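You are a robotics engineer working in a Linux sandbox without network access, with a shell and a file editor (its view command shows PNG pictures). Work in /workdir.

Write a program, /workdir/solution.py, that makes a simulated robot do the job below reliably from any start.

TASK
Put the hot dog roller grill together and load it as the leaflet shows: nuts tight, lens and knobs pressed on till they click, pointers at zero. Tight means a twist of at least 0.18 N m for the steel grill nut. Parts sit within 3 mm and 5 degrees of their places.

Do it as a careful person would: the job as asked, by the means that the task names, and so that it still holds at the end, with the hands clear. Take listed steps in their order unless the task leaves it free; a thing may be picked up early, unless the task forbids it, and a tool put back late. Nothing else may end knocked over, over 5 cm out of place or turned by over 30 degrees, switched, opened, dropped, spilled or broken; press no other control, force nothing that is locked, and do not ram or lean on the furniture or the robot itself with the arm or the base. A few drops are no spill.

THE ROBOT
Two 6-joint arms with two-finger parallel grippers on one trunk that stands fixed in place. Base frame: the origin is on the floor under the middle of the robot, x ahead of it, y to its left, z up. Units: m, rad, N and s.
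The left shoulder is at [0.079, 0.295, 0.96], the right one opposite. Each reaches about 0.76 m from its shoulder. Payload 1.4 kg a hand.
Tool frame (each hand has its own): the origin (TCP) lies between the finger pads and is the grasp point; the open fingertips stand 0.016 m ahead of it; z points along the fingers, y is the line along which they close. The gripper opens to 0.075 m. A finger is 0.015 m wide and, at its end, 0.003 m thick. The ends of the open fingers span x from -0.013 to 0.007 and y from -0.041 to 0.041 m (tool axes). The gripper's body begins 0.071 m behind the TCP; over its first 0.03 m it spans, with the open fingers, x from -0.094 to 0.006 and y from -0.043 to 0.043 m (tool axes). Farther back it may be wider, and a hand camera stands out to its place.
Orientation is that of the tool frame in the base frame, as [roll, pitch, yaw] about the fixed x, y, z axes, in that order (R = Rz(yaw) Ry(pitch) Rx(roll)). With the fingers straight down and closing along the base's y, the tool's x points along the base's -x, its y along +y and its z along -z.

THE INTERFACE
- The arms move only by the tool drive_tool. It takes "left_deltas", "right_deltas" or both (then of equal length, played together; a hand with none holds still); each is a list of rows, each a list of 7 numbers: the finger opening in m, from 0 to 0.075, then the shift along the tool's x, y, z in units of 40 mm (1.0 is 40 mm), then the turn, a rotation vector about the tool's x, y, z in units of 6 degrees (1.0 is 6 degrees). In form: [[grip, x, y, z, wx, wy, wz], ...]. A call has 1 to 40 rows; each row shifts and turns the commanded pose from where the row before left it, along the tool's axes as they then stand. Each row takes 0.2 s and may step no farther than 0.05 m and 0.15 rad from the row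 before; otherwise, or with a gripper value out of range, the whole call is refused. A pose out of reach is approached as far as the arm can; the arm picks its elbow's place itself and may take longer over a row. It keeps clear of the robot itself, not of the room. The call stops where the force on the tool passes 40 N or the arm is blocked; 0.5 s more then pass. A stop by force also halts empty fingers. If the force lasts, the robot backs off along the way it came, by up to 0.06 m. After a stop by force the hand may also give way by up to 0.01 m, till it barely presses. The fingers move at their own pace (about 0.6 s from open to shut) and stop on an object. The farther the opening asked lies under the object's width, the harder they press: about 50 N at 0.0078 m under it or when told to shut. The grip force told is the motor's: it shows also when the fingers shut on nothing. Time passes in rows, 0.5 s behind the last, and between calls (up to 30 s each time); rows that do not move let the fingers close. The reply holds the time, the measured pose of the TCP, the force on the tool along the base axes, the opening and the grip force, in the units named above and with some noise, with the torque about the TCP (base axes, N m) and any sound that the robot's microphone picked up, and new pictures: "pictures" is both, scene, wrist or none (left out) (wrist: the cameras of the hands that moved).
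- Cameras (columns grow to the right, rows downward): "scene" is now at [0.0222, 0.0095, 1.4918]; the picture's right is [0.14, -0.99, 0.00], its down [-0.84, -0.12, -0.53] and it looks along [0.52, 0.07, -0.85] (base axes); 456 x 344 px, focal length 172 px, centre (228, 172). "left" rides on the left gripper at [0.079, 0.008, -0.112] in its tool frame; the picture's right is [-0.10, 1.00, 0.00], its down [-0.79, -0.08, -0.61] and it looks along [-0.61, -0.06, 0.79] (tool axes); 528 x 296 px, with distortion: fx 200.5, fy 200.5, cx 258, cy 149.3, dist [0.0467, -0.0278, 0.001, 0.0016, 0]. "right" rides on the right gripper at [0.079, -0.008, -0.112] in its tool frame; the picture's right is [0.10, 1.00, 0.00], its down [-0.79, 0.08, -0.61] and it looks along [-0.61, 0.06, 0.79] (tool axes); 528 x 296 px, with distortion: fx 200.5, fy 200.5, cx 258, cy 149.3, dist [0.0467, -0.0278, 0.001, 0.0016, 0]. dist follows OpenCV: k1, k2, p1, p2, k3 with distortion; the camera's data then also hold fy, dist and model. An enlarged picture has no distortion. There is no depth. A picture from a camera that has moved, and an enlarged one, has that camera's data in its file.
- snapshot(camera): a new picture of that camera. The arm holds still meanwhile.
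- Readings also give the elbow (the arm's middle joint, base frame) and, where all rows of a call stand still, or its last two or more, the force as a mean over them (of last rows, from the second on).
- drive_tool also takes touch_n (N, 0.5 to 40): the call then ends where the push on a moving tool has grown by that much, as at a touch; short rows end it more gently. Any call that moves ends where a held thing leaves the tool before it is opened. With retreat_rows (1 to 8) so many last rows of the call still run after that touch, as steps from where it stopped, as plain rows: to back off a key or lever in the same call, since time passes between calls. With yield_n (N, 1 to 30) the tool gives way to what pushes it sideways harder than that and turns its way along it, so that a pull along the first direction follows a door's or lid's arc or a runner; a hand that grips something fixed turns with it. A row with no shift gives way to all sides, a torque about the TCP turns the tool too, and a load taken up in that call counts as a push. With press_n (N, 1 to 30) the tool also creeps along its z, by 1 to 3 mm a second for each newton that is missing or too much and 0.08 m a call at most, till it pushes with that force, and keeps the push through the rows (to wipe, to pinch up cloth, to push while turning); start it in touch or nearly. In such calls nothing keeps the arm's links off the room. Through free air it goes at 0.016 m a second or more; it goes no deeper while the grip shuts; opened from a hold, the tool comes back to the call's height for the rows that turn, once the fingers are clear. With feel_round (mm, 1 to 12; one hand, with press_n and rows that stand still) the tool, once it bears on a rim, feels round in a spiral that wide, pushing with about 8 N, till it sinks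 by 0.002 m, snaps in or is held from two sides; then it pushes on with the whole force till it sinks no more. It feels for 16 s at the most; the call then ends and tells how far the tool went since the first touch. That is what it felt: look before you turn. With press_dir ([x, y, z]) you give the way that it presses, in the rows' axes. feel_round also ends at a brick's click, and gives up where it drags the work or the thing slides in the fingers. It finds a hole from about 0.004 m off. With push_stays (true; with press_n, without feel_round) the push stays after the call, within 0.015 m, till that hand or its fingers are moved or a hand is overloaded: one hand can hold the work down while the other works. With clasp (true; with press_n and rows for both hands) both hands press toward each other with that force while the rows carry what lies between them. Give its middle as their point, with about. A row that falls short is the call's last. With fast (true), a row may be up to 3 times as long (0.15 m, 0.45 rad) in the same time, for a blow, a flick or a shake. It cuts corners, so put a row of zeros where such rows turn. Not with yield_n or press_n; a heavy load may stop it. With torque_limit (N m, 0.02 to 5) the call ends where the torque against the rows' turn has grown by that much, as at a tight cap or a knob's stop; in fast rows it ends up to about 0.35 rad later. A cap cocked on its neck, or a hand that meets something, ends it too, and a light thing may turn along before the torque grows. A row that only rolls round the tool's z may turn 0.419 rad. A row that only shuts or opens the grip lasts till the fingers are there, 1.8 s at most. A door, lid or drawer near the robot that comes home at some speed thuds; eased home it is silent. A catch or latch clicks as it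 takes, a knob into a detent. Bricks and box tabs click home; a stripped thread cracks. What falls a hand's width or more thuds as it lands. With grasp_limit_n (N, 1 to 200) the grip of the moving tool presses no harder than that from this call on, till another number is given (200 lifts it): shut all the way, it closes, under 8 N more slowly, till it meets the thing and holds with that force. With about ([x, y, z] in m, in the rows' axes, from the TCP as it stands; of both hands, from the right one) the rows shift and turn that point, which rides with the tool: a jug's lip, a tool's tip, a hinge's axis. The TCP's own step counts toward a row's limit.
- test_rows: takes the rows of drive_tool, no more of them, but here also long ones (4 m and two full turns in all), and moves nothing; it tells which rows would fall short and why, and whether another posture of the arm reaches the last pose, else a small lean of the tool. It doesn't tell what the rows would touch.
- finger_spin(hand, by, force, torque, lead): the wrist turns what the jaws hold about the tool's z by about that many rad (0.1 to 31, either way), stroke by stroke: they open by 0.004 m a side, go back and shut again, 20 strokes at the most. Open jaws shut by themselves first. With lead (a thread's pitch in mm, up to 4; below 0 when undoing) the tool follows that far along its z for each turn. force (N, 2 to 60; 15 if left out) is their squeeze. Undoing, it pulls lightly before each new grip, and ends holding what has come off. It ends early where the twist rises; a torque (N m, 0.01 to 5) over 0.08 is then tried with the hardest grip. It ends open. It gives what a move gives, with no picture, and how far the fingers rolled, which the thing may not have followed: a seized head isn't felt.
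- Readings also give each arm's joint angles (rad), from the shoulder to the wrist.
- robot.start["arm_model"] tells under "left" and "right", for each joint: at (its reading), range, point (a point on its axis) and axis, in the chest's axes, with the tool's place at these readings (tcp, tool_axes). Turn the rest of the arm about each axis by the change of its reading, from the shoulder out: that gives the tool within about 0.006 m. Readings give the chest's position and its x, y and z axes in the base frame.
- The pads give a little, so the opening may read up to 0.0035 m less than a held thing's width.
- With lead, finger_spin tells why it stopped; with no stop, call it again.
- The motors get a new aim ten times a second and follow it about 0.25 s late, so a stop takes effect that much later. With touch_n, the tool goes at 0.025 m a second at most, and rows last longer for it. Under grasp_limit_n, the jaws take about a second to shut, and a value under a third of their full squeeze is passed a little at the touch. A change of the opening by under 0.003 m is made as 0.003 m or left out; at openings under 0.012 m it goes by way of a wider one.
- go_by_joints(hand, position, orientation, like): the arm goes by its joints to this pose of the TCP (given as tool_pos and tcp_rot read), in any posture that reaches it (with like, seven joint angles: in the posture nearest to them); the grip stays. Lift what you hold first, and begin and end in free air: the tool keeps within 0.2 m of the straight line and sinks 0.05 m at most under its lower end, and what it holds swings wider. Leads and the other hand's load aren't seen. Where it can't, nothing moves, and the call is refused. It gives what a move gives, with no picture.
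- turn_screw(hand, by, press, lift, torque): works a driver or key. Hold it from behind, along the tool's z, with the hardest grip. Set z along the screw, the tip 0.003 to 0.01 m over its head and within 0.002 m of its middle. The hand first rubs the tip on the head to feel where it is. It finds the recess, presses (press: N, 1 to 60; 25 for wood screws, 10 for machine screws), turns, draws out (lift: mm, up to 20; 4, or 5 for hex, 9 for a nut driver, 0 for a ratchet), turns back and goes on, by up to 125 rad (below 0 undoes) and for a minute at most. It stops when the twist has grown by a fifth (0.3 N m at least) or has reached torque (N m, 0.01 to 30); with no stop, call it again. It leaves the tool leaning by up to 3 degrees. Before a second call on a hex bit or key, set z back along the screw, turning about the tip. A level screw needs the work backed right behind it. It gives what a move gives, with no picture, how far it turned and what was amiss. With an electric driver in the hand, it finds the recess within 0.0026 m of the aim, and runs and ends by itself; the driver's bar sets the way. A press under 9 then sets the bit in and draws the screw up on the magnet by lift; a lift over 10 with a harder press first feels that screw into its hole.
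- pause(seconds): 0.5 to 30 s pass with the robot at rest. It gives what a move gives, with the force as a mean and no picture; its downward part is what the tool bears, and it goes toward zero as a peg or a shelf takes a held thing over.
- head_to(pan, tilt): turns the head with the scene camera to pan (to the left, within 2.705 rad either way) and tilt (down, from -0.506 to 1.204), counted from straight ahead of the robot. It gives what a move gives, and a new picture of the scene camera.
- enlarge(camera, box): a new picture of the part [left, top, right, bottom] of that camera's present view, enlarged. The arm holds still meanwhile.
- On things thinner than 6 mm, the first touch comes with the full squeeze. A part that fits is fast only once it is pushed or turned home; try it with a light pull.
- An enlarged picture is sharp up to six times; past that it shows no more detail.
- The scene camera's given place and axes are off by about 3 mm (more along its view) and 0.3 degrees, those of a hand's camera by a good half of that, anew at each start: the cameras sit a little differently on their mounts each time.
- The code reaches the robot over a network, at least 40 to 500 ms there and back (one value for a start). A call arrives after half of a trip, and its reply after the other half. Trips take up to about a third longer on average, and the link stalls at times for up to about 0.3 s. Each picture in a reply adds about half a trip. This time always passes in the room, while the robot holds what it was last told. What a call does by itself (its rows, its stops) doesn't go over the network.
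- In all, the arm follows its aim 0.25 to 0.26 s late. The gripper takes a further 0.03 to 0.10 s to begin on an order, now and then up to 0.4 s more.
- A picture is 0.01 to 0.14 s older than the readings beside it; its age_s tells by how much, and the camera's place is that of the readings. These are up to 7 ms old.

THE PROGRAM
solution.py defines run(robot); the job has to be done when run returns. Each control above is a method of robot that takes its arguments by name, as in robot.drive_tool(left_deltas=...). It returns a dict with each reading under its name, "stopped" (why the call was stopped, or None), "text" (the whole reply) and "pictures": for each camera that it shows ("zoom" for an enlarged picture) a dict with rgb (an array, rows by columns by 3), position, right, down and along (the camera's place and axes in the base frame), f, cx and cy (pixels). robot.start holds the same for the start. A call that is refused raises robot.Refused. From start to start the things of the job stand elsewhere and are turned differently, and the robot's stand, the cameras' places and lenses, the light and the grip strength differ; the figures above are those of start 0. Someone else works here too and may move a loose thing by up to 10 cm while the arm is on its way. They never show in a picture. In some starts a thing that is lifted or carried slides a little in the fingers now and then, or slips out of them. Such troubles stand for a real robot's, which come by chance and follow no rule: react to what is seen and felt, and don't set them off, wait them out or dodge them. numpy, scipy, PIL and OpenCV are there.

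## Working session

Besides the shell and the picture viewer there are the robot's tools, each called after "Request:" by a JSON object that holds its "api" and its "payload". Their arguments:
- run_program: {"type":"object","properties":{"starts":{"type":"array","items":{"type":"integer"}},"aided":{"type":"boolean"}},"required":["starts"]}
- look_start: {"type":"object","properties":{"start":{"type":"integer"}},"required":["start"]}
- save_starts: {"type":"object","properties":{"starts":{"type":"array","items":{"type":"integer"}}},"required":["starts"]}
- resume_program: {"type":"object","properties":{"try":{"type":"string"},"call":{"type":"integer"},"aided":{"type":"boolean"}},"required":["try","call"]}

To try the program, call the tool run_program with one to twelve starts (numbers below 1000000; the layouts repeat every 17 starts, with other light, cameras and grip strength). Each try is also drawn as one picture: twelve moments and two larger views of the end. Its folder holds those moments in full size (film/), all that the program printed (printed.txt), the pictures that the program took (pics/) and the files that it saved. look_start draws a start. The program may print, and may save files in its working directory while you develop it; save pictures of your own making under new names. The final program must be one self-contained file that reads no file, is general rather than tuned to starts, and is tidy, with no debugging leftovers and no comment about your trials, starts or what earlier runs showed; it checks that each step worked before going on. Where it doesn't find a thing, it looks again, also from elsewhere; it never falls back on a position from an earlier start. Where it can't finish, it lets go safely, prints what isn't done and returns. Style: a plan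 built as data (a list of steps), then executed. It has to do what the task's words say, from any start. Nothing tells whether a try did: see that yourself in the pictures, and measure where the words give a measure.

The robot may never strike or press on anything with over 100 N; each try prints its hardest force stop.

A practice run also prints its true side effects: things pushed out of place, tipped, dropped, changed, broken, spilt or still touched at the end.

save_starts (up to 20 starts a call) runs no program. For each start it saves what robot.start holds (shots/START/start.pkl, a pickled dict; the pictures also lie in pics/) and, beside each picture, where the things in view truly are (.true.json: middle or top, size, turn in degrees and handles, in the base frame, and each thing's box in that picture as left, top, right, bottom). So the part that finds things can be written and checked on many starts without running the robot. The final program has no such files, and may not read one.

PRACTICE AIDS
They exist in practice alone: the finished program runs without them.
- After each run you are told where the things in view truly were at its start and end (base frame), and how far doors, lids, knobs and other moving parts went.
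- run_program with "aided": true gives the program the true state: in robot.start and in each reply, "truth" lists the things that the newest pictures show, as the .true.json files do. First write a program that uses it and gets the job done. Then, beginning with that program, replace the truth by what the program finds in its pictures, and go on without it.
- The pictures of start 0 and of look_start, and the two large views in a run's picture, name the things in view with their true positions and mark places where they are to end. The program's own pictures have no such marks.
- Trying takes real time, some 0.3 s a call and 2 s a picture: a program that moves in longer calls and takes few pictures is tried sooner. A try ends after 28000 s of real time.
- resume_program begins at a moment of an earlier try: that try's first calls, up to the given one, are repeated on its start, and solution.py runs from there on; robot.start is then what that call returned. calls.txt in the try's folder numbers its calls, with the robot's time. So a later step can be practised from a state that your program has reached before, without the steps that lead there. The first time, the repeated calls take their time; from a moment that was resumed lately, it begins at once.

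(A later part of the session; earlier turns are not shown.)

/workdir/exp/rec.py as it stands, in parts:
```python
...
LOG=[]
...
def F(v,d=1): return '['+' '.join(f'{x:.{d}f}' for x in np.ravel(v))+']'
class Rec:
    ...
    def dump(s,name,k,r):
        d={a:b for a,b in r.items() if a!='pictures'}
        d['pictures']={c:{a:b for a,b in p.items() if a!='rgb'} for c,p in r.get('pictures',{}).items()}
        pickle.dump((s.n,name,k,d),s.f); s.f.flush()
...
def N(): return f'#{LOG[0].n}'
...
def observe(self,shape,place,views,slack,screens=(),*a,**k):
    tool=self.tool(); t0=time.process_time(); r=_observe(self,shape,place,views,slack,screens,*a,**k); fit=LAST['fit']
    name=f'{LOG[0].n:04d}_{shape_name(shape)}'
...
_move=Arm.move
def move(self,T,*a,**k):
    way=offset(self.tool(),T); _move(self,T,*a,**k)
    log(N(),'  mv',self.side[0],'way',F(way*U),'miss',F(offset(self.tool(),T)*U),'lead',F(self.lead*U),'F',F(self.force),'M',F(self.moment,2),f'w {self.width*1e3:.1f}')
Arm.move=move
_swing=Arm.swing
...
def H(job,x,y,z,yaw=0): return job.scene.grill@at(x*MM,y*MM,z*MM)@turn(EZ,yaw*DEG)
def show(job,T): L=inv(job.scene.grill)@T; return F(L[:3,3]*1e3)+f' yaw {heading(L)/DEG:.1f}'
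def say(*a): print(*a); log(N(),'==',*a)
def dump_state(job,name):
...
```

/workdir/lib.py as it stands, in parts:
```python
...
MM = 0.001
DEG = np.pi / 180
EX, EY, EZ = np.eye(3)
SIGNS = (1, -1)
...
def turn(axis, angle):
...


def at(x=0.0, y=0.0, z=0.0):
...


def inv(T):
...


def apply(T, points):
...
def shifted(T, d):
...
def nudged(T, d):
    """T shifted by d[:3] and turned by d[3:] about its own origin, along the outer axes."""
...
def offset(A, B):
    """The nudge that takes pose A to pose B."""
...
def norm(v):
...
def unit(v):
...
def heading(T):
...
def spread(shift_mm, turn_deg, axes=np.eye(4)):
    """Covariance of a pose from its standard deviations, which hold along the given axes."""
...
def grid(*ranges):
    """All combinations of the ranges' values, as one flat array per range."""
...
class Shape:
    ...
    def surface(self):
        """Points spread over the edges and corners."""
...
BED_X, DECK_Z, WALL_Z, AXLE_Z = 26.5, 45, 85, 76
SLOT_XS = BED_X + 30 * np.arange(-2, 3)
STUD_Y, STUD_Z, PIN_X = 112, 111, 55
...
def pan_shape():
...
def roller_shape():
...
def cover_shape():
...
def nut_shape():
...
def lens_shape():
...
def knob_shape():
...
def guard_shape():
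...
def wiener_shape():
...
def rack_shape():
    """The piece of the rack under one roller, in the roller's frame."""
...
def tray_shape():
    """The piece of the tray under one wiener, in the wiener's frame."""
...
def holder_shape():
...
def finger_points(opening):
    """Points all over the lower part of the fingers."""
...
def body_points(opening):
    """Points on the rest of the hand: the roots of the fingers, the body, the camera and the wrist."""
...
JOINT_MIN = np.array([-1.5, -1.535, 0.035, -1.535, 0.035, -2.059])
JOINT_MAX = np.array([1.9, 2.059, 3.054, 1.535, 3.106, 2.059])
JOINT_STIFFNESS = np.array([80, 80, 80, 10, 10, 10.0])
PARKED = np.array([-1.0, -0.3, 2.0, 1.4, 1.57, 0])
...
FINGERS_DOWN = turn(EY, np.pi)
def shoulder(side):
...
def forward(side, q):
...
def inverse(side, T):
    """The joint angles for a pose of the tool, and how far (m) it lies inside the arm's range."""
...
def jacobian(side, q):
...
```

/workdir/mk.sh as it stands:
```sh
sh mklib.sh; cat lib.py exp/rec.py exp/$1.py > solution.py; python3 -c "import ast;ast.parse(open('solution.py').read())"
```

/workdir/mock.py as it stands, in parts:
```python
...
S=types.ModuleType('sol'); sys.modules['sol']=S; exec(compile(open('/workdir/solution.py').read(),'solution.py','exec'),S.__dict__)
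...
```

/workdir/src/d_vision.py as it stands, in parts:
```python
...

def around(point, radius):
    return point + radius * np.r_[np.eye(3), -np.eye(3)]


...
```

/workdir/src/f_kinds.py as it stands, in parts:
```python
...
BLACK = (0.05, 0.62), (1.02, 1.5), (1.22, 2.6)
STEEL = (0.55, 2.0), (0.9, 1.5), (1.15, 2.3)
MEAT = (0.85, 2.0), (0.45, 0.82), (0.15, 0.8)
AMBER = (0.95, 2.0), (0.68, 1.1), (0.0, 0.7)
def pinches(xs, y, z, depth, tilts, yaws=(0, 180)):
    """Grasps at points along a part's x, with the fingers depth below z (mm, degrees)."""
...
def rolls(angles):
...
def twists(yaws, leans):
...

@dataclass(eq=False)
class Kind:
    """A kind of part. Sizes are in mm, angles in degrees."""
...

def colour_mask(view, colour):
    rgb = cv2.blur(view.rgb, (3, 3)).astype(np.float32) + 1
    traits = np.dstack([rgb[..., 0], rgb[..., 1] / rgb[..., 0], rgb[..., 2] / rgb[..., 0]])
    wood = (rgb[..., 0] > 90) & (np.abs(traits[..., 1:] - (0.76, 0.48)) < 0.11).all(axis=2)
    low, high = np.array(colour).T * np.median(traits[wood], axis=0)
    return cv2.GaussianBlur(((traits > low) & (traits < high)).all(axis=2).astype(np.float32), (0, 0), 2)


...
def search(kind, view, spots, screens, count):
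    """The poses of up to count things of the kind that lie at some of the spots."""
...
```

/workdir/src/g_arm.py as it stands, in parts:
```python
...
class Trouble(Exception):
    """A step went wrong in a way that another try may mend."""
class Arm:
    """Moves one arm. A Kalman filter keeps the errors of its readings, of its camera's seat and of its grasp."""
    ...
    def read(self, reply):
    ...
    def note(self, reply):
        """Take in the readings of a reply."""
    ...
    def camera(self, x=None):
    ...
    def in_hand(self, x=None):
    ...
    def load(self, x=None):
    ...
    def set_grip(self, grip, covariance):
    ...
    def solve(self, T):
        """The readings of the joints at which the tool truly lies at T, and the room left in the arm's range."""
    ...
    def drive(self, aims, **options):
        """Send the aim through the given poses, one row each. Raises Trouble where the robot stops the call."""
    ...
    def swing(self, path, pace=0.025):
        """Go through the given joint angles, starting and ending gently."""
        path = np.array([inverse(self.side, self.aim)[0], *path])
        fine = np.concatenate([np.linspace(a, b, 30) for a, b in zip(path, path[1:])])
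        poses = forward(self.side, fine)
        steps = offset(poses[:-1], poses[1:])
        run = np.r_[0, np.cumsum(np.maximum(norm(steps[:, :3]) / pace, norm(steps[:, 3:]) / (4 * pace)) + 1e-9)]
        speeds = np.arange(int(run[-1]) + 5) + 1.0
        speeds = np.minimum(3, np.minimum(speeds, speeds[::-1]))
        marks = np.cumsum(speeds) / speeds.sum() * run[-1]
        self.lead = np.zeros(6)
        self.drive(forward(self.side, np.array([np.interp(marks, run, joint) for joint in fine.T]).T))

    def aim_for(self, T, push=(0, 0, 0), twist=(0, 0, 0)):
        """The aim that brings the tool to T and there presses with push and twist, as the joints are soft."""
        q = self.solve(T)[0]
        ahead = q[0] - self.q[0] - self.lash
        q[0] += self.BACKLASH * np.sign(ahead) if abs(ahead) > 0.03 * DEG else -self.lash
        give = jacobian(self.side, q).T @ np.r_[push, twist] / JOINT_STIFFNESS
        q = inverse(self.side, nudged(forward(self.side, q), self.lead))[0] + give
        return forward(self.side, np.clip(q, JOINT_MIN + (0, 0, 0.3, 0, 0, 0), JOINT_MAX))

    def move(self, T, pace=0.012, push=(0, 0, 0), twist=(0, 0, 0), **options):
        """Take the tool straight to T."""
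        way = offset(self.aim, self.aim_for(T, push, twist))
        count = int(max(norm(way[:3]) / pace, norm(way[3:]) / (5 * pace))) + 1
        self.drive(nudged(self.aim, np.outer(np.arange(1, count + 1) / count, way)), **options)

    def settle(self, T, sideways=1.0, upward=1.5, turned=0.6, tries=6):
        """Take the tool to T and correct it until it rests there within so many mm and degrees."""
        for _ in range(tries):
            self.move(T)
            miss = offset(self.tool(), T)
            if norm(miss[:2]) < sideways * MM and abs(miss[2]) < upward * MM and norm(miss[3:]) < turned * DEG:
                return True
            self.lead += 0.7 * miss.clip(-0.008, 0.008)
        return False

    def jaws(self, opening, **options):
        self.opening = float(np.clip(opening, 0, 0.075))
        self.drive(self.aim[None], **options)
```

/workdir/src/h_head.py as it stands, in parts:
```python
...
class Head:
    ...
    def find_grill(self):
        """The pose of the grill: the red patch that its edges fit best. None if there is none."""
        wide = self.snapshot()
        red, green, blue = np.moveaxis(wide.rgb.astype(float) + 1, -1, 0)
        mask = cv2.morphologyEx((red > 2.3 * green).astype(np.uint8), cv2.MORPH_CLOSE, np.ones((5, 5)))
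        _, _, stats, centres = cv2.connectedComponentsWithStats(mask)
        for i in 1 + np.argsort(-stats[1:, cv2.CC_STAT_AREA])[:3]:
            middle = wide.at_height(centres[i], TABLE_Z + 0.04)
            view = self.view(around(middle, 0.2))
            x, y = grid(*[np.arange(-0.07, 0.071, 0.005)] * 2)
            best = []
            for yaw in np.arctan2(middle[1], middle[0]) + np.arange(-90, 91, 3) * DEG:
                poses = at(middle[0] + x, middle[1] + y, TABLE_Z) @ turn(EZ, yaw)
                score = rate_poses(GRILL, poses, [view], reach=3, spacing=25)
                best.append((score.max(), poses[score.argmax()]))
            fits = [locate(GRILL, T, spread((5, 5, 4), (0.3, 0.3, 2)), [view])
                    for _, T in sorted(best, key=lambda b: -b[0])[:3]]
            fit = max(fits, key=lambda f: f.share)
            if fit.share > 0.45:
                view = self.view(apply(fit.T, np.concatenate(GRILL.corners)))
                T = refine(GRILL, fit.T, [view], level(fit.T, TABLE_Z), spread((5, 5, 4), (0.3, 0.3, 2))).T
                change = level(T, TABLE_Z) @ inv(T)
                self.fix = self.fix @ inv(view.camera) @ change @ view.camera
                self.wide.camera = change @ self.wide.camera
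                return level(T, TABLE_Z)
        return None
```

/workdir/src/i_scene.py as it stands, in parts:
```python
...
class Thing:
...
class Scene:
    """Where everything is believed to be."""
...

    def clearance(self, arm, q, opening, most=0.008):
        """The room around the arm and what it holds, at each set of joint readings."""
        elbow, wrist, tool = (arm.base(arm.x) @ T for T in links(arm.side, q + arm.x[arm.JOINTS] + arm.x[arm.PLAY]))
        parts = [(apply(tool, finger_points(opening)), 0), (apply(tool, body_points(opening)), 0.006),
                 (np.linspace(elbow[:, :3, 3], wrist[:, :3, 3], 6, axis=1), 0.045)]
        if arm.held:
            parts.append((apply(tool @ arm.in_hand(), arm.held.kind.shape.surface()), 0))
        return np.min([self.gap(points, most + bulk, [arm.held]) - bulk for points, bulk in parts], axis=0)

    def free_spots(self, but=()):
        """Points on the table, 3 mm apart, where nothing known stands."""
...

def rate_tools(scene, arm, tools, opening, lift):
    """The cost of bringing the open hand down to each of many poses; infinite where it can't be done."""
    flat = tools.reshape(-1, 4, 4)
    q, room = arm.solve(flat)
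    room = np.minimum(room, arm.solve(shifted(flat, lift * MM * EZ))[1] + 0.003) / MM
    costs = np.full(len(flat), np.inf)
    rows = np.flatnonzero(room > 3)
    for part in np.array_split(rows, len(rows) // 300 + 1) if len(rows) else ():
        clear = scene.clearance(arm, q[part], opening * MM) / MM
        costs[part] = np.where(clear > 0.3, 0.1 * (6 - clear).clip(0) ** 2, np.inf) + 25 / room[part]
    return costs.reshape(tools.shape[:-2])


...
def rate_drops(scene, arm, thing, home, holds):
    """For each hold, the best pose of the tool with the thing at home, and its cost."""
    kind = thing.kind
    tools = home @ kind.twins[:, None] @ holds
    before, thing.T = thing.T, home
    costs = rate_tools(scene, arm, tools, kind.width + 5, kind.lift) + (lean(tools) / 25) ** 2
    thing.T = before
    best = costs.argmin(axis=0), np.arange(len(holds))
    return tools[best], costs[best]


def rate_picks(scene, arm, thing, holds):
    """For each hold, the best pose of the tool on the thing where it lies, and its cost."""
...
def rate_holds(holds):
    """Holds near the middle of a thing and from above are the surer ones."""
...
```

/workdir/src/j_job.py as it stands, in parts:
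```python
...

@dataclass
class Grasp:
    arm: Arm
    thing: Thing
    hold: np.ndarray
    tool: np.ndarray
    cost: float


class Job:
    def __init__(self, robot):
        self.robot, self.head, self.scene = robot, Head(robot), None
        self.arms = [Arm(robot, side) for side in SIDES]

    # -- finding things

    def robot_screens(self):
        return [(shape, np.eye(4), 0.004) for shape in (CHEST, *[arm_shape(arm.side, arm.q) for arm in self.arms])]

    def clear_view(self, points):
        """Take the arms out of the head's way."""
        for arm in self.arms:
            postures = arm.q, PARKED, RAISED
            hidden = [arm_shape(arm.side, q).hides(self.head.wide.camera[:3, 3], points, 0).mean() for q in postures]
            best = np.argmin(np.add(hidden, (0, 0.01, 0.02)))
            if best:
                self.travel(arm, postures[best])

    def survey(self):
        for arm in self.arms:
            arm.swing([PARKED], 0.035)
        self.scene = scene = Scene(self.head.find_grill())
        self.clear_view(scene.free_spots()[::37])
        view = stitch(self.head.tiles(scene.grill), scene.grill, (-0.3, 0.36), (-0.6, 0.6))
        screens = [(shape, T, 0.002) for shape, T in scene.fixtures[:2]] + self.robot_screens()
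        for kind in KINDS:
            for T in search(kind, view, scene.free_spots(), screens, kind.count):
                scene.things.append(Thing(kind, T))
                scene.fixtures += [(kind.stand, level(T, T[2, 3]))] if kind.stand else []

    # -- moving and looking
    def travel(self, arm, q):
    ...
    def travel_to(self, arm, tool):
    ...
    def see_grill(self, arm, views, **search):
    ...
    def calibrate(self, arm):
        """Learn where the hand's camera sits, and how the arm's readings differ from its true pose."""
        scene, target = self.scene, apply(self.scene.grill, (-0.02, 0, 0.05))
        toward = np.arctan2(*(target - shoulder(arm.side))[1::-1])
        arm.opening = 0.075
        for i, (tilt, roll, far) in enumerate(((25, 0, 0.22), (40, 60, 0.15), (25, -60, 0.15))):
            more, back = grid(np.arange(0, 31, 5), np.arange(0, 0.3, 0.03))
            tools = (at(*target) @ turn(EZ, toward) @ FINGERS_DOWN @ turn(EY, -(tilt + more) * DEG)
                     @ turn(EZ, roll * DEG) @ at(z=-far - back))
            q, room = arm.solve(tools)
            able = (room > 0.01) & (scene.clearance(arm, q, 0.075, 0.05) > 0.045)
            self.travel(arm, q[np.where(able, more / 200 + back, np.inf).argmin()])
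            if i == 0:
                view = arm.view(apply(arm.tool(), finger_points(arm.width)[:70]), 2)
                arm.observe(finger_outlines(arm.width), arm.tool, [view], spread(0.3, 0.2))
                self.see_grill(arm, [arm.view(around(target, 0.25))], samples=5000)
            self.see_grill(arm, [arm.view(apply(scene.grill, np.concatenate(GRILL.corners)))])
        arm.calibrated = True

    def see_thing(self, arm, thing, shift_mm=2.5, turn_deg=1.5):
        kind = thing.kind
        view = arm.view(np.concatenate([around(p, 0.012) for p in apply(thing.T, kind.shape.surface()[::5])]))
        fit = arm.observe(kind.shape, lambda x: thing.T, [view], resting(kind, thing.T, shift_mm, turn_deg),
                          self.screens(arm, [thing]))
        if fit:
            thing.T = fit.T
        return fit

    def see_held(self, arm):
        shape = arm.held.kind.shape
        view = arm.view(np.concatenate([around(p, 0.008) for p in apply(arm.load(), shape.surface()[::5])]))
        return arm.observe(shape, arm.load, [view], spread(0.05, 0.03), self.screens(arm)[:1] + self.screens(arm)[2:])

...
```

```bash
cd /workdir && python3 - <<'E'
s=open('src/f_kinds.py').read()
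i=s.index("@dataclass(eq=False)\nclass Kind"); j=s.index("def colour_mask")
s=s[:i]+'''def catches(length, width, outward):
    """Points along the sides of a rectangle where a fingertip can catch, and the way that it then moves them."""
    sides = [(x * length, j * width, 0, j) for x in np.arange(-0.8, 0.9, 0.2) for j in SIGNS]
    ends = [(j * length, y * width, j, 0) for y in ((-0.6, 0, 0.6) if width > 30 else [0]) for j in SIGNS]
    return np.array(sides + ends) * (MM, MM, outward, outward)


@dataclass(eq=False)
class Kind:
    """A kind of part. Sizes are in mm, angles in degrees, forces in N."""
    name: str
    count: int
    shape: Shape
    colour: tuple
    face: tuple  # half the length and width of the face that shows from above, and its height
    rest: float  # height of its origin over the table, as it is laid out
    period: float  # the turn about the upright after which it looks the same; 0 if it is round
    holds: np.ndarray  # poses of the tool on it
    twins: np.ndarray  # turns that leave it the same
    width: float  # between the fingers
    play: float  # room between each finger and the part as they come
    entry: float  # how high over its place it first meets the grill
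    weight: float
    squeeze: float = 200
    stand: Shape = None  # what it is laid out on
    twists: np.ndarray = field(default_factory=lambda: np.eye(4)[None])  # turns that closing fingers may give it
    catches: np.ndarray = None


TILTS = np.arange(-35, 46, 5)
ALL_ROUND = turn(EZ, np.arange(0, 360, 10) * DEG)
PAN = Kind("drip pan", 1, pan_shape(), BLACK, face=(86, 65, 16), rest=0, period=180,
           holds=pinches(np.arange(-60, 61, 15), -64.25, 16, 9.5, TILTS), twins=rolls([0]), width=2, play=10,
           entry=40, weight=1.4, twists=twists((0, -12, 12), (0, 8, 16)), catches=catches(84, 63, 1))
ROLLER = Kind("roller", 5, roller_shape(), STEEL, face=(88, 11, 0), rest=20, period=180,
              holds=pinches(np.arange(-30, 31, 15), 0, 0, 7, TILTS, [0]), twins=rolls(np.arange(-48, 49, 6)),
              width=22, play=7, entry=17, weight=1.3, stand=rack_shape())
COVER = Kind("axle cover", 2, cover_shape(), BLACK, face=(76, 20, 8), rest=0, period=180,
             holds=pinches(np.arange(-64, 65, 8), 0, 12, 8.5, TILTS, [0]), twins=rolls([0]), width=40, play=16,
             entry=26, weight=0.8, twists=twists(np.arange(-30, 31, 6), [0]), catches=catches(76, 20, -1))
NUT = Kind("nut", 2, nut_shape(), STEEL, face=(14, 14, 15), rest=0, period=0,
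           holds=pinches([0], 0, 12, 6, TILTS, [0]), twins=ALL_ROUND, width=29.5, play=7, entry=14, weight=0.4)
LENS = Kind("lens", 1, lens_shape(), AMBER, face=(10, 10, 9), rest=0, period=0,
            holds=pinches([0], 0, 6, 3, TILTS, [0]), twins=ALL_ROUND, width=21, play=7, entry=9, weight=0.05)
KNOB = Kind("knob", 2, knob_shape(), BLACK, face=(15, 15, 12), rest=0, period=0,
            holds=pinches([0], 0, 12, 7, TILTS, np.arange(0, 360, 10)), twins=np.eye(4)[None], width=29.5, play=7,
            entry=12, weight=0.15)
GUARD = Kind("splash guard", 1, guard_shape(), STEEL, face=(90, 4, 71), rest=4, period=180,
             holds=pinches(np.arange(-70, 71, 10), 0, 76, 13, TILTS, [0]), twins=rolls([0]), width=6, play=12,
             entry=30, weight=0.8, stand=holder_shape())
WIENER = Kind("wiener", 4, wiener_shape(), MEAT, face=(73, 10, 0), rest=16, period=180,
              holds=pinches((-15, 0, 15), 0, 0, 5, TILTS, [0]), twins=rolls(np.arange(-42, 43, 6)), width=20, play=6,
              entry=6, weight=0.45, squeeze=4, stand=tray_shape())
KINDS = PAN, WIENER, COVER, ROLLER, NUT, KNOB, LENS, GUARD


'''+s[j:]
open('src/f_kinds.py','w').write(s)

s=open('src/g_arm.py').read()
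i=s.index("    def aim_for(")
s=s[:i]+'''    def aim_for(self, T, push=(0, 0, 0), twist=(0, 0, 0)):
        """The aim that brings the tool to T, bears its load and presses with push and twist, as the joints are soft."""
        q = self.solve(T)[0]
        ahead = q[0] - self.q[0] - self.lash
        q[0] += self.BACKLASH * np.sign(ahead) if abs(ahead) > 0.03 * DEG else -self.lash
        give = self.give(q, np.r_[push, twist])
        q = inverse(self.side, nudged(forward(self.side, q), self.lead))[0] + give
        return forward(self.side, np.clip(q, JOINT_MIN + (0, 0, 0.3, 0, 0, 0), JOINT_MAX))

    def give(self, q, wrench=np.zeros(6)):
        """How far the joints give way to the load and to a force and torque that the tool exerts."""
        if self.held:
            lift = self.held.kind.weight * EZ
            wrench = wrench + np.r_[lift, np.cross(forward(self.side, q)[:3, :3] @ self.in_hand()[:3, 3], lift)]
        return jacobian(self.side, q).T @ wrench / JOINT_STIFFNESS

    def move(self, T, pace=0.012, push=(0, 0, 0), twist=(0, 0, 0), **options):
        """Take the tool straight to T. Returns the nudge by which it misses T."""
        way = offset(self.aim, self.aim_for(T, push, twist))
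        count = int(max(norm(way[:3]) / pace, norm(way[3:]) / (5 * pace))) + 1
        self.drive(nudged(self.aim, np.outer(np.arange(1, count + 1) / count, way)), **options)
        return offset(self.tool(), T)

    def settle(self, T, sideways=1.0, upward=1.5, turned=0.6, tries=6):
        """Take the tool to T and correct it until it rests there within so many mm and degrees."""
        for _ in range(tries):
            miss = self.move(T)
            if norm(miss[:2]) < sideways * MM and abs(miss[2]) < upward * MM and norm(miss[3:]) < turned * DEG:
                return True
            self.lead += 0.7 * miss.clip(-0.012, 0.012)
        return False

    def relax(self):
        """Stop pushing: aim at where the tool is."""
        self.lead = np.zeros(6)
        self.drive(nudged(self.aim, np.outer((0.3, 0.6, 1), offset(self.aim, self.reading))))

    def jaws(self, opening, **options):
        self.opening = float(np.clip(opening, 0, 0.075))
        self.drive(self.aim[None], **options)


'''
s=s.replace("path = np.array([inverse(self.side, self.aim)[0], *path])","path = np.array([inverse(self.side, self.aim)[0], *[q + self.give(q) for q in path]])")
open('src/g_arm.py','w').write(s)

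s=open('src/i_scene.py').read()
s=s.replace("kind.width + 5, kind.lift)","kind.width + 5, kind.entry + 8)")
s=s.replace("(apply(tool, body_points(opening)), 0.006)","(apply(tool, body_points(opening)), 0.008)")
s+='''@dataclass
class Pull:
    """A shut fingertip comes down at the tool pose start and draws a thing along by the shift way, to the pose end."""
    arm: Arm
    start: np.ndarray
    way: np.ndarray
    end: np.ndarray
    cost: float


def fingertip_poses(point, toward):
    """Poses of the shut hand, pointing about toward, with its lowest corner on a point."""
    side, tilt, roll = grid((-25, 0, 25), np.arange(20, 66, 5), (-90, -60, 0, 60, 90))
    tools = turn(EZ, toward + side * DEG) @ FINGERS_DOWN @ turn(EY, -tilt * DEG) @ turn(EZ, roll * DEG)
    corners = apply(tools, finger_points(0)[:20])
    lowest = corners[np.arange(len(tools)), corners[..., 2].argmin(axis=1)]
    return shifted(tools, point - lowest), (tilt / 45) ** 4 + (side / 40) ** 2


def drawn(T, catch, way, radius):
    """The poses that a thing passes as it slides on the table, caught at a point of its own and drawn along way."""
    poses, step = [T], way / 8
    for _ in range(8):
        r = T[:3, :3] @ catch
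        shift = (radius ** 2 * step + (r @ step) * r) / (radius ** 2 + r @ r)
        T = nudged(T, np.r_[shift, np.cross(r, shift) / radius ** 2])
        poses.append(T)
    return np.array(poses)


def plan_pulls(scene, arm, thing, holds):
    """Ways to draw a thing to where one of the holds can be taken, the most promising first."""
    kind, options = thing.kind, []
    for (x, y, *inward), slant, far in itertools.product(kind.catches, (-15, 0, 15), (0.02, 0.035, 0.05, 0.07, 0.1)):
        catch, face = np.array([x, y, 0]), np.r_[inward, 0]
        way = far * apply(turn(EZ, heading(thing.T) + slant * DEG), face)
        poses = drawn(thing.T, catch, way, 0.62 * np.hypot(*kind.face[:2]) * MM)
        if poses[-1, :3, :3] @ face @ way > np.cos(30 * DEG) * far:
            room = arm.solve(poses[-1] @ kind.twins[:, None] @ holds)[1].max()
            options.append((far * 10 - min(room, 0.025) * 150, apply(thing.T, catch), way, poses))
    pulls = []
    for cost, catch, way, poses in sorted(options, key=lambda option: option[0]):
        gap = scene.gap(apply(shifted(poses[1:], 5 * MM * EZ), kind.shape.surface()), 6 * MM, [thing]).min()
        if gap < MM:
            continue
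        point = catch - 0.01 * unit(way) + 0.006 * EZ
        tools, costs = fingertip_poses(point, np.arctan2(*(point - shoulder(arm.side))[1::-1]))
        way = way + 0.006 * unit(way)
        for shift in (0 * way, way):
            costs = costs + rate_tools(scene, arm, shifted(tools, shift), 0, 15, [thing], 1.5) / 4
        if np.isfinite(costs.min()):
            pulls.append(Pull(arm, tools[costs.argmin()], way, poses[-1], cost + costs.min() - gap / (3 * MM)))
        if len(pulls) == 12:
            break
    return sorted(pulls, key=lambda pull: pull.cost)


'''
s=s.replace("def rate_tools(scene, arm, tools, opening, lift):","def rate_tools(scene, arm, tools, opening, lift, but=(), least=3):")
s=s.replace("rows = np.flatnonzero(room > 3)","rows = np.flatnonzero(room > least)").replace("clear = scene.clearance(arm, q[part], opening * MM) / MM","clear = scene.clearance(arm, q[part], opening * MM, but=but) / MM")
s=s.replace("def clearance(self, arm, q, opening, most=0.008):","def clearance(self, arm, q, opening, most=0.008, but=()):").replace("most + bulk, [arm.held])","most + bulk, [arm.held, *but])")
open('src/i_scene.py','w').write(s)

s=open('src/j_job.py').read()
i=s.index("    def see_held(")
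s=s[:i]+'''    def see_held(self, arm, view=None):
        shape = arm.held.kind.shape
        view = view or arm.view(padded(apply(arm.load(), shape.surface()), 0.008))
        screens = [screen for screen in self.screens(arm) if screen[0] is not shape]
        return arm.observe(shape, arm.load, [view], spread(0.05, 0.03), screens, 0.33)

    # -- taking and placing

    def holds_for(self, arm, thing, home):
        """The holds with which an arm can put a thing at home, and what each costs."""
        holds = thing.kind.holds
        costs = rate_holds(holds) + rate_drops(self.scene, arm, thing, home, holds)[1]
        return holds[np.isfinite(costs)], costs[np.isfinite(costs)]

    def plan_grasp(self, arm, thing, holds, costs):
        if not len(holds):
            return Grasp(arm, thing, None, None, np.inf)
        tools, more = rate_picks(self.scene, arm, thing, holds)
        i = (costs + more).argmin()
        return Grasp(arm, thing, holds[i], tools[i], costs[i] + more[i])

    def plan_pull(self, arm, thing, holds, costs):
        """The pull after which the thing is best to take, or else the one that brings it nearest."""
        best = None
        for pull in plan_pulls(self.scene, arm, thing, holds) if len(holds) else ():
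            before, thing.T = thing.T, pull.end
            pull.cost += min(self.plan_grasp(arm, thing, holds, costs).cost, 25) / 2
            thing.T = before
            best = pull if not best or pull.cost < best.cost else best
        return best

    def pull(self, thing, pull):
        arm, on_thing = pull.arm, inv(thing.T) @ pull.start
        arm.opening = 0
        self.travel_to(arm, shifted(pull.start @ at(z=-0.025), 0.02 * EZ))
        if not self.see_thing(arm, thing):
            raise Trouble(f"the {thing.kind.name} isn't where it was")
        start = thing.T @ on_thing
        arm.settle(shifted(start, 0.012 * EZ), 2, 3, 2, 3)
        arm.move(start, 0.006, push=-2 * EZ)
        for share in (0.33, 0.67, 1):
            arm.move(shifted(start, share * pull.way), 0.005, push=-2 * EZ)
        arm.move(shifted(arm.tool(), 0.03 * EZ - 0.004 * unit(pull.way)))
        thing.T = pull.end

    def pick(self, grasp):
        arm, thing, kind = grasp.arm, grasp.thing, grasp.thing.kind
        on_thing = inv(thing.T) @ grasp.tool
        arm.opening = (kind.width + 2 * kind.play) * MM
        self.travel_to(arm, grasp.tool @ at(z=-0.045))
        if not self.see_thing(arm, thing):
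            raise Trouble(f"the {kind.name} isn't where it was")
        arm.lead += 0.7 * arm.move(thing.T @ on_thing @ at(z=-0.022))
        arm.settle(thing.T @ on_thing, 1.5, 1.2, 1.0)
        miss = offset(np.eye(4), inv(thing.T @ on_thing) @ arm.tool()) * (1, 0, 1, 0, 1, 0)
        arm.jaws(0, grasp_limit_n=kind.squeeze)
        arm.held = thing
        arm.set_grip(inv(grasp.hold @ nudged(np.eye(4), miss)), spread((1.5, 0.6, 1.5), (1.5, 3, 1.5)))
        arm.move(shifted(arm.tool(), 0.035 * EZ), 0.008)
        if not self.see_held(arm):
            raise Trouble(f"the {kind.name} isn't in the hand")

    def aim_at(self, arm, goal):
        """Look at the load and at the grill around its goal."""
        view = arm.view(padded(apply(np.array([arm.load(), goal]), arm.held.kind.shape.surface()), 0.025))
        return self.see_held(arm, view), self.see_grill(arm, [view])

    def seat(self, arm, home):
        thing, kind = arm.held, arm.held.kind
        arm.held = None
        tool, cost = rate_drops(self.scene, arm, thing, home, inv(arm.in_hand())[None])
        arm.held = thing
        goal = home @ kind.twins[norm(offset(home @ kind.twins, tool[0] @ arm.in_hand())).argmin()]

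        def over(height):
            return shifted(goal, height * MM * EZ) @ inv(arm.in_hand())

        self.travel_to(arm, over(kind.entry + 24))
        for attempt in range(4):
            self.aim_at(arm, goal)
            arm.lead += 0.8 * arm.move(over(kind.entry + 11))
            arm.settle(over(kind.entry + 4), 1.5, 2.5, 0.8, 3)
            self.aim_at(arm, goal)
            arm.settle(over(kind.entry + 3), 0.6, 2.5, 0.5)
            if self.lower(arm, over, kind.entry):
                return True
            arm.move(over(kind.entry + 22), 0.008)
        return False

    def lower(self, arm, over, height):
        """Let the load down to its place in steps, pushing a little where it lags. False if it is blocked."""
        push, moment = 0, arm.moment
        while push < 5 and norm(arm.moment - moment) < 0.3:
            goal = max(height - 7, 0)
            miss = arm.move(over(goal), 0.003, push=-push * EZ)
            height, before = goal - miss[2] / MM, height
            if height < 1.5 and push > arm.held.kind.weight:
                return True
            push += 1.2 * (before - height < 3 or goal == 0)
        return height < 2.5

    def release(self, arm):
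        thing = arm.held
        thing.T, arm.held = arm.load(), None
        arm.relax()
        arm.jaws((thing.kind.width + 5) * MM, grasp_limit_n=200)
        arm.move(arm.tool() @ at(z=-0.035), 0.008)


'''
s=s.replace("arm.view(np.concatenate([around(p, 0.012) for p in apply(thing.T, kind.shape.surface()[::5])]))","arm.view(padded(apply(thing.T, kind.shape.surface()), 0.012))")
s=s.replace("around(target, 0.25)","padded(target, 0.25)")
open('src/j_job.py','w').write(s)
s=open('src/d_vision.py').read()
s=s.replace('''def around(point, radius):
    return point + radius * np.r_[np.eye(3), -np.eye(3)]''','''def padded(points, margin):
    return (np.reshape(points, (-1, 1, 3)) + margin * np.r_[np.eye(3), -np.eye(3)]).reshape(-1, 3)''')
open('src/d_vision.py','w').write(s)
s=open('src/h_head.py').read().replace("around(middle","padded(middle"); open('src/h_head.py','w').write(s)
s=open('exp/rec.py').read()
s=s.replace("way=offset(self.tool(),T); _move(self,T,*a,**k)","way=offset(self.tool(),T); r=_move(self,T,*a,**k)").replace("""f'w {self.width*1e3:.1f}')
Arm.move""","""f'w {self.width*1e3:.1f}'+(' push '+F(k['push']) if 'push' in k else ''))
    return r
Arm.move""").replace("""'way',F(way*U),'miss',F(offset(self.tool(),T)*U),'lead',F(self.lead*U)""","""'way',F((way*U)[:3],0),'miss',F(offset(self.tool(),T)*U),'lead',F((self.lead*U)[:3],0)""")
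s+='''
def checkpoint(job,name): dump_state(job,f'state_{LOG[0].n+getattr(LOG[0],"base",0)}_{name}.pkl')
def restore(robot,path):
    st=pickle.load(open(path,'rb')); now=robot.start; s0=int(path.split('_start')[1].split('/')[0]); robot.base=int(path.split('state_')[1].split('_')[0])
    first=pickle.load(open(os.path.dirname(path)+'/first.pkl','rb')); robot.start=first; job=Job(robot); robot.start=now
    K={k.name:k for k in KINDS}; sc=job.scene=Scene(st['grill']); sc.fixtures+=[(K[n].stand,T) for n,T in st['fixtures']]; sc.things=[Thing(K[n],T,p) for n,T,p in st['things']]
    job.head.fix=st['fix']; job.head.wide.camera=job.head.wide.camera@st['fix']
    for a,d in zip(job.arms,st['arms']):
        held=d.pop('held'); a.__dict__.update(d); a.held=None if held is None else sc.things[held]
        x,P=a.x.copy(),a.P.copy(); a.note(now); a.x,a.P=x,P
    pickle.dump(first,open('first.pkl','wb')); return job
def begin(robot):
    pickle.dump(robot.start,open('first.pkl','wb')); return Job(robot)
'''
open('exp/rec.py','w').write(s)
E
cat > exp/e11.py <<'E'
def refind(job,thing):
    job.clear_view(padded(thing.T[:3,3],0.08)); sc=job.scene
    view=job.head.view(padded(thing.T[:3,3],0.17)); spots=sc.free_spots([thing]); spots=spots[norm(spots[:,:2]-thing.T[:2,3])<0.12]
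    Ts=search(thing.kind,view,spots,[(s,T,0.002) for s,T in sc.fixtures[:2]]+job.robot_screens(),1)
    if Ts: thing.T=Ts[0]
def run(robot):
    robot=Rec(robot); job=begin(robot); job.survey(); sc=job.scene
    say([sum(t.kind is k for t in sc.things) for k in KINDS])
    for kind,home in [(PAN,H(job,BED_X,0,DECK_Z,90))]+[(ROLLER,H(job,x,0,AXLE_Z,90)) for x in SLOT_XS[::-1]]+[(COVER,H(job,BED_X,j*STUD_Y,WALL_Z)) for j in (1,-1)]:
        checkpoint(job,kind.name.split()[-1]); loose=[t for t in sc.things if t.kind is kind and not t.placed]
        for attempt in range(5):
            hs={a:job.holds_for(a,loose[0],home) for a in job.arms}
            g=min([job.plan_grasp(a,t,*hs[a]) for a in job.arms for t in loose],key=lambda g:g.cost)
            if g.cost<11:
                if g.arm.calibrated: break
                job.calibrate(g.arm); continue
            ps=[(p,t) for a in job.arms for t in loose for p in [job.plan_pull(a,t,*hs[a])] if p]
            if not ps: say('no pull',g.cost); break
            p,t=min(ps,key=lambda p:p[0].cost)
            if not p.arm.calibrated: job.calibrate(p.arm); continue
            say('pull',kind.name,p.arm.side,f'g {g.cost:.1f} cost {p.cost:.1f} tilt {np.arccos(-p.start[2,2])/DEG:.0f} roll {p.arm.solve(p.start)[0][5]/DEG:.0f}',show(job,t.T),'way',F(p.way*1e3,0),'to',show(job,p.end))
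            job.pull(t,p); refind(job,t); say('  got',show(job,t.T))
        if not np.isfinite(g.cost): say('FAILED',kind.name); continue
        job.pick(g); ok=job.seat(g.arm,home); job.release(g.arm); g.thing.placed=True
        say(kind.name,g.arm.side,round(g.cost,1),ok,show(job,g.thing.T),round(robot.t),round(time.process_time()))
    job.travel(g.arm,PARKED); checkpoint(job,'end')
E
cat > mock_more.py <<'E'
S.refind=lambda job,thing:None
E
sh mk.sh e11; export OMP_NUM_THREADS=1 OPENBLAS_NUM_THREADS=1; rm -rf /tmp/mock*; (python3 mock.py 0 1 2 3 4 5 6 7 8 > v/f1.txt 2>&1 &  python3 mock.py 9 10 11 12 13 14 15 16 > v/f2.txt 2>&1; wait); cat v/f1.txt v/f2.txt | grep -v "^roller\|got\|^\[" | sed 's/ True.*//' | cut -c1-140
```

```text
START 0
Traceback (most recent call last):
  File "/workdir/mock.py", line 39, in <module>
    START=int(a); print('START',START); S.LOG.clear(); S.run(Robot(START))
                                                       ~~~~~^^^^^^^^^^^^^^
  File "solution.py", line 1544, in run
    checkpoint(job,kind.name.split()[-1]); loose=[t for t in sc.things if t.kind is kind and not t.placed]
    ~~~~~~~~~~^^^^^^^^^^^^^^^^^^^^^^^^^^^
  File "solution.py", line 1523, in checkpoint
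    def checkpoint(job,name): dump_state(job,f'state_{LOG[0].n+getattr(LOG[0],"base",0)}_{name}.pkl')
                                                      ~~~~~~~~^~~~~~~~~~~~~~~~~~~~~~~~~
TypeError: unsupported operand type(s) for +: 'int' and 'function'
START 9
Traceback (most recent call last):
  File "/workdir/mock.py", line 39, in <module>
    START=int(a); print('START',START); S.LOG.clear(); S.run(Robot(START))
                                                       ~~~~~^^^^^^^^^^^^^^
  File "solution.py", line 1544, in run
    checkpoint(job,kind.name.split()[-1]); loose=[t for t in sc.things if t.kind is kind and not t.placed]
    ~~~~~~~~~~^^^^^^^^^^^^^^^^^^^^^^^^^^^
  File "solution.py", line 1523, in checkpoint
    def checkpoint(job,name): dump_state(job,f'state_{LOG[0].n+getattr(LOG[0],"base",0)}_{name}.pkl')
                                                      ~~~~~~~~^~~~~~~~~~~~~~~~~~~~~~~~~
TypeError: unsupported operand type(s) for +: 'int' and 'function'
```

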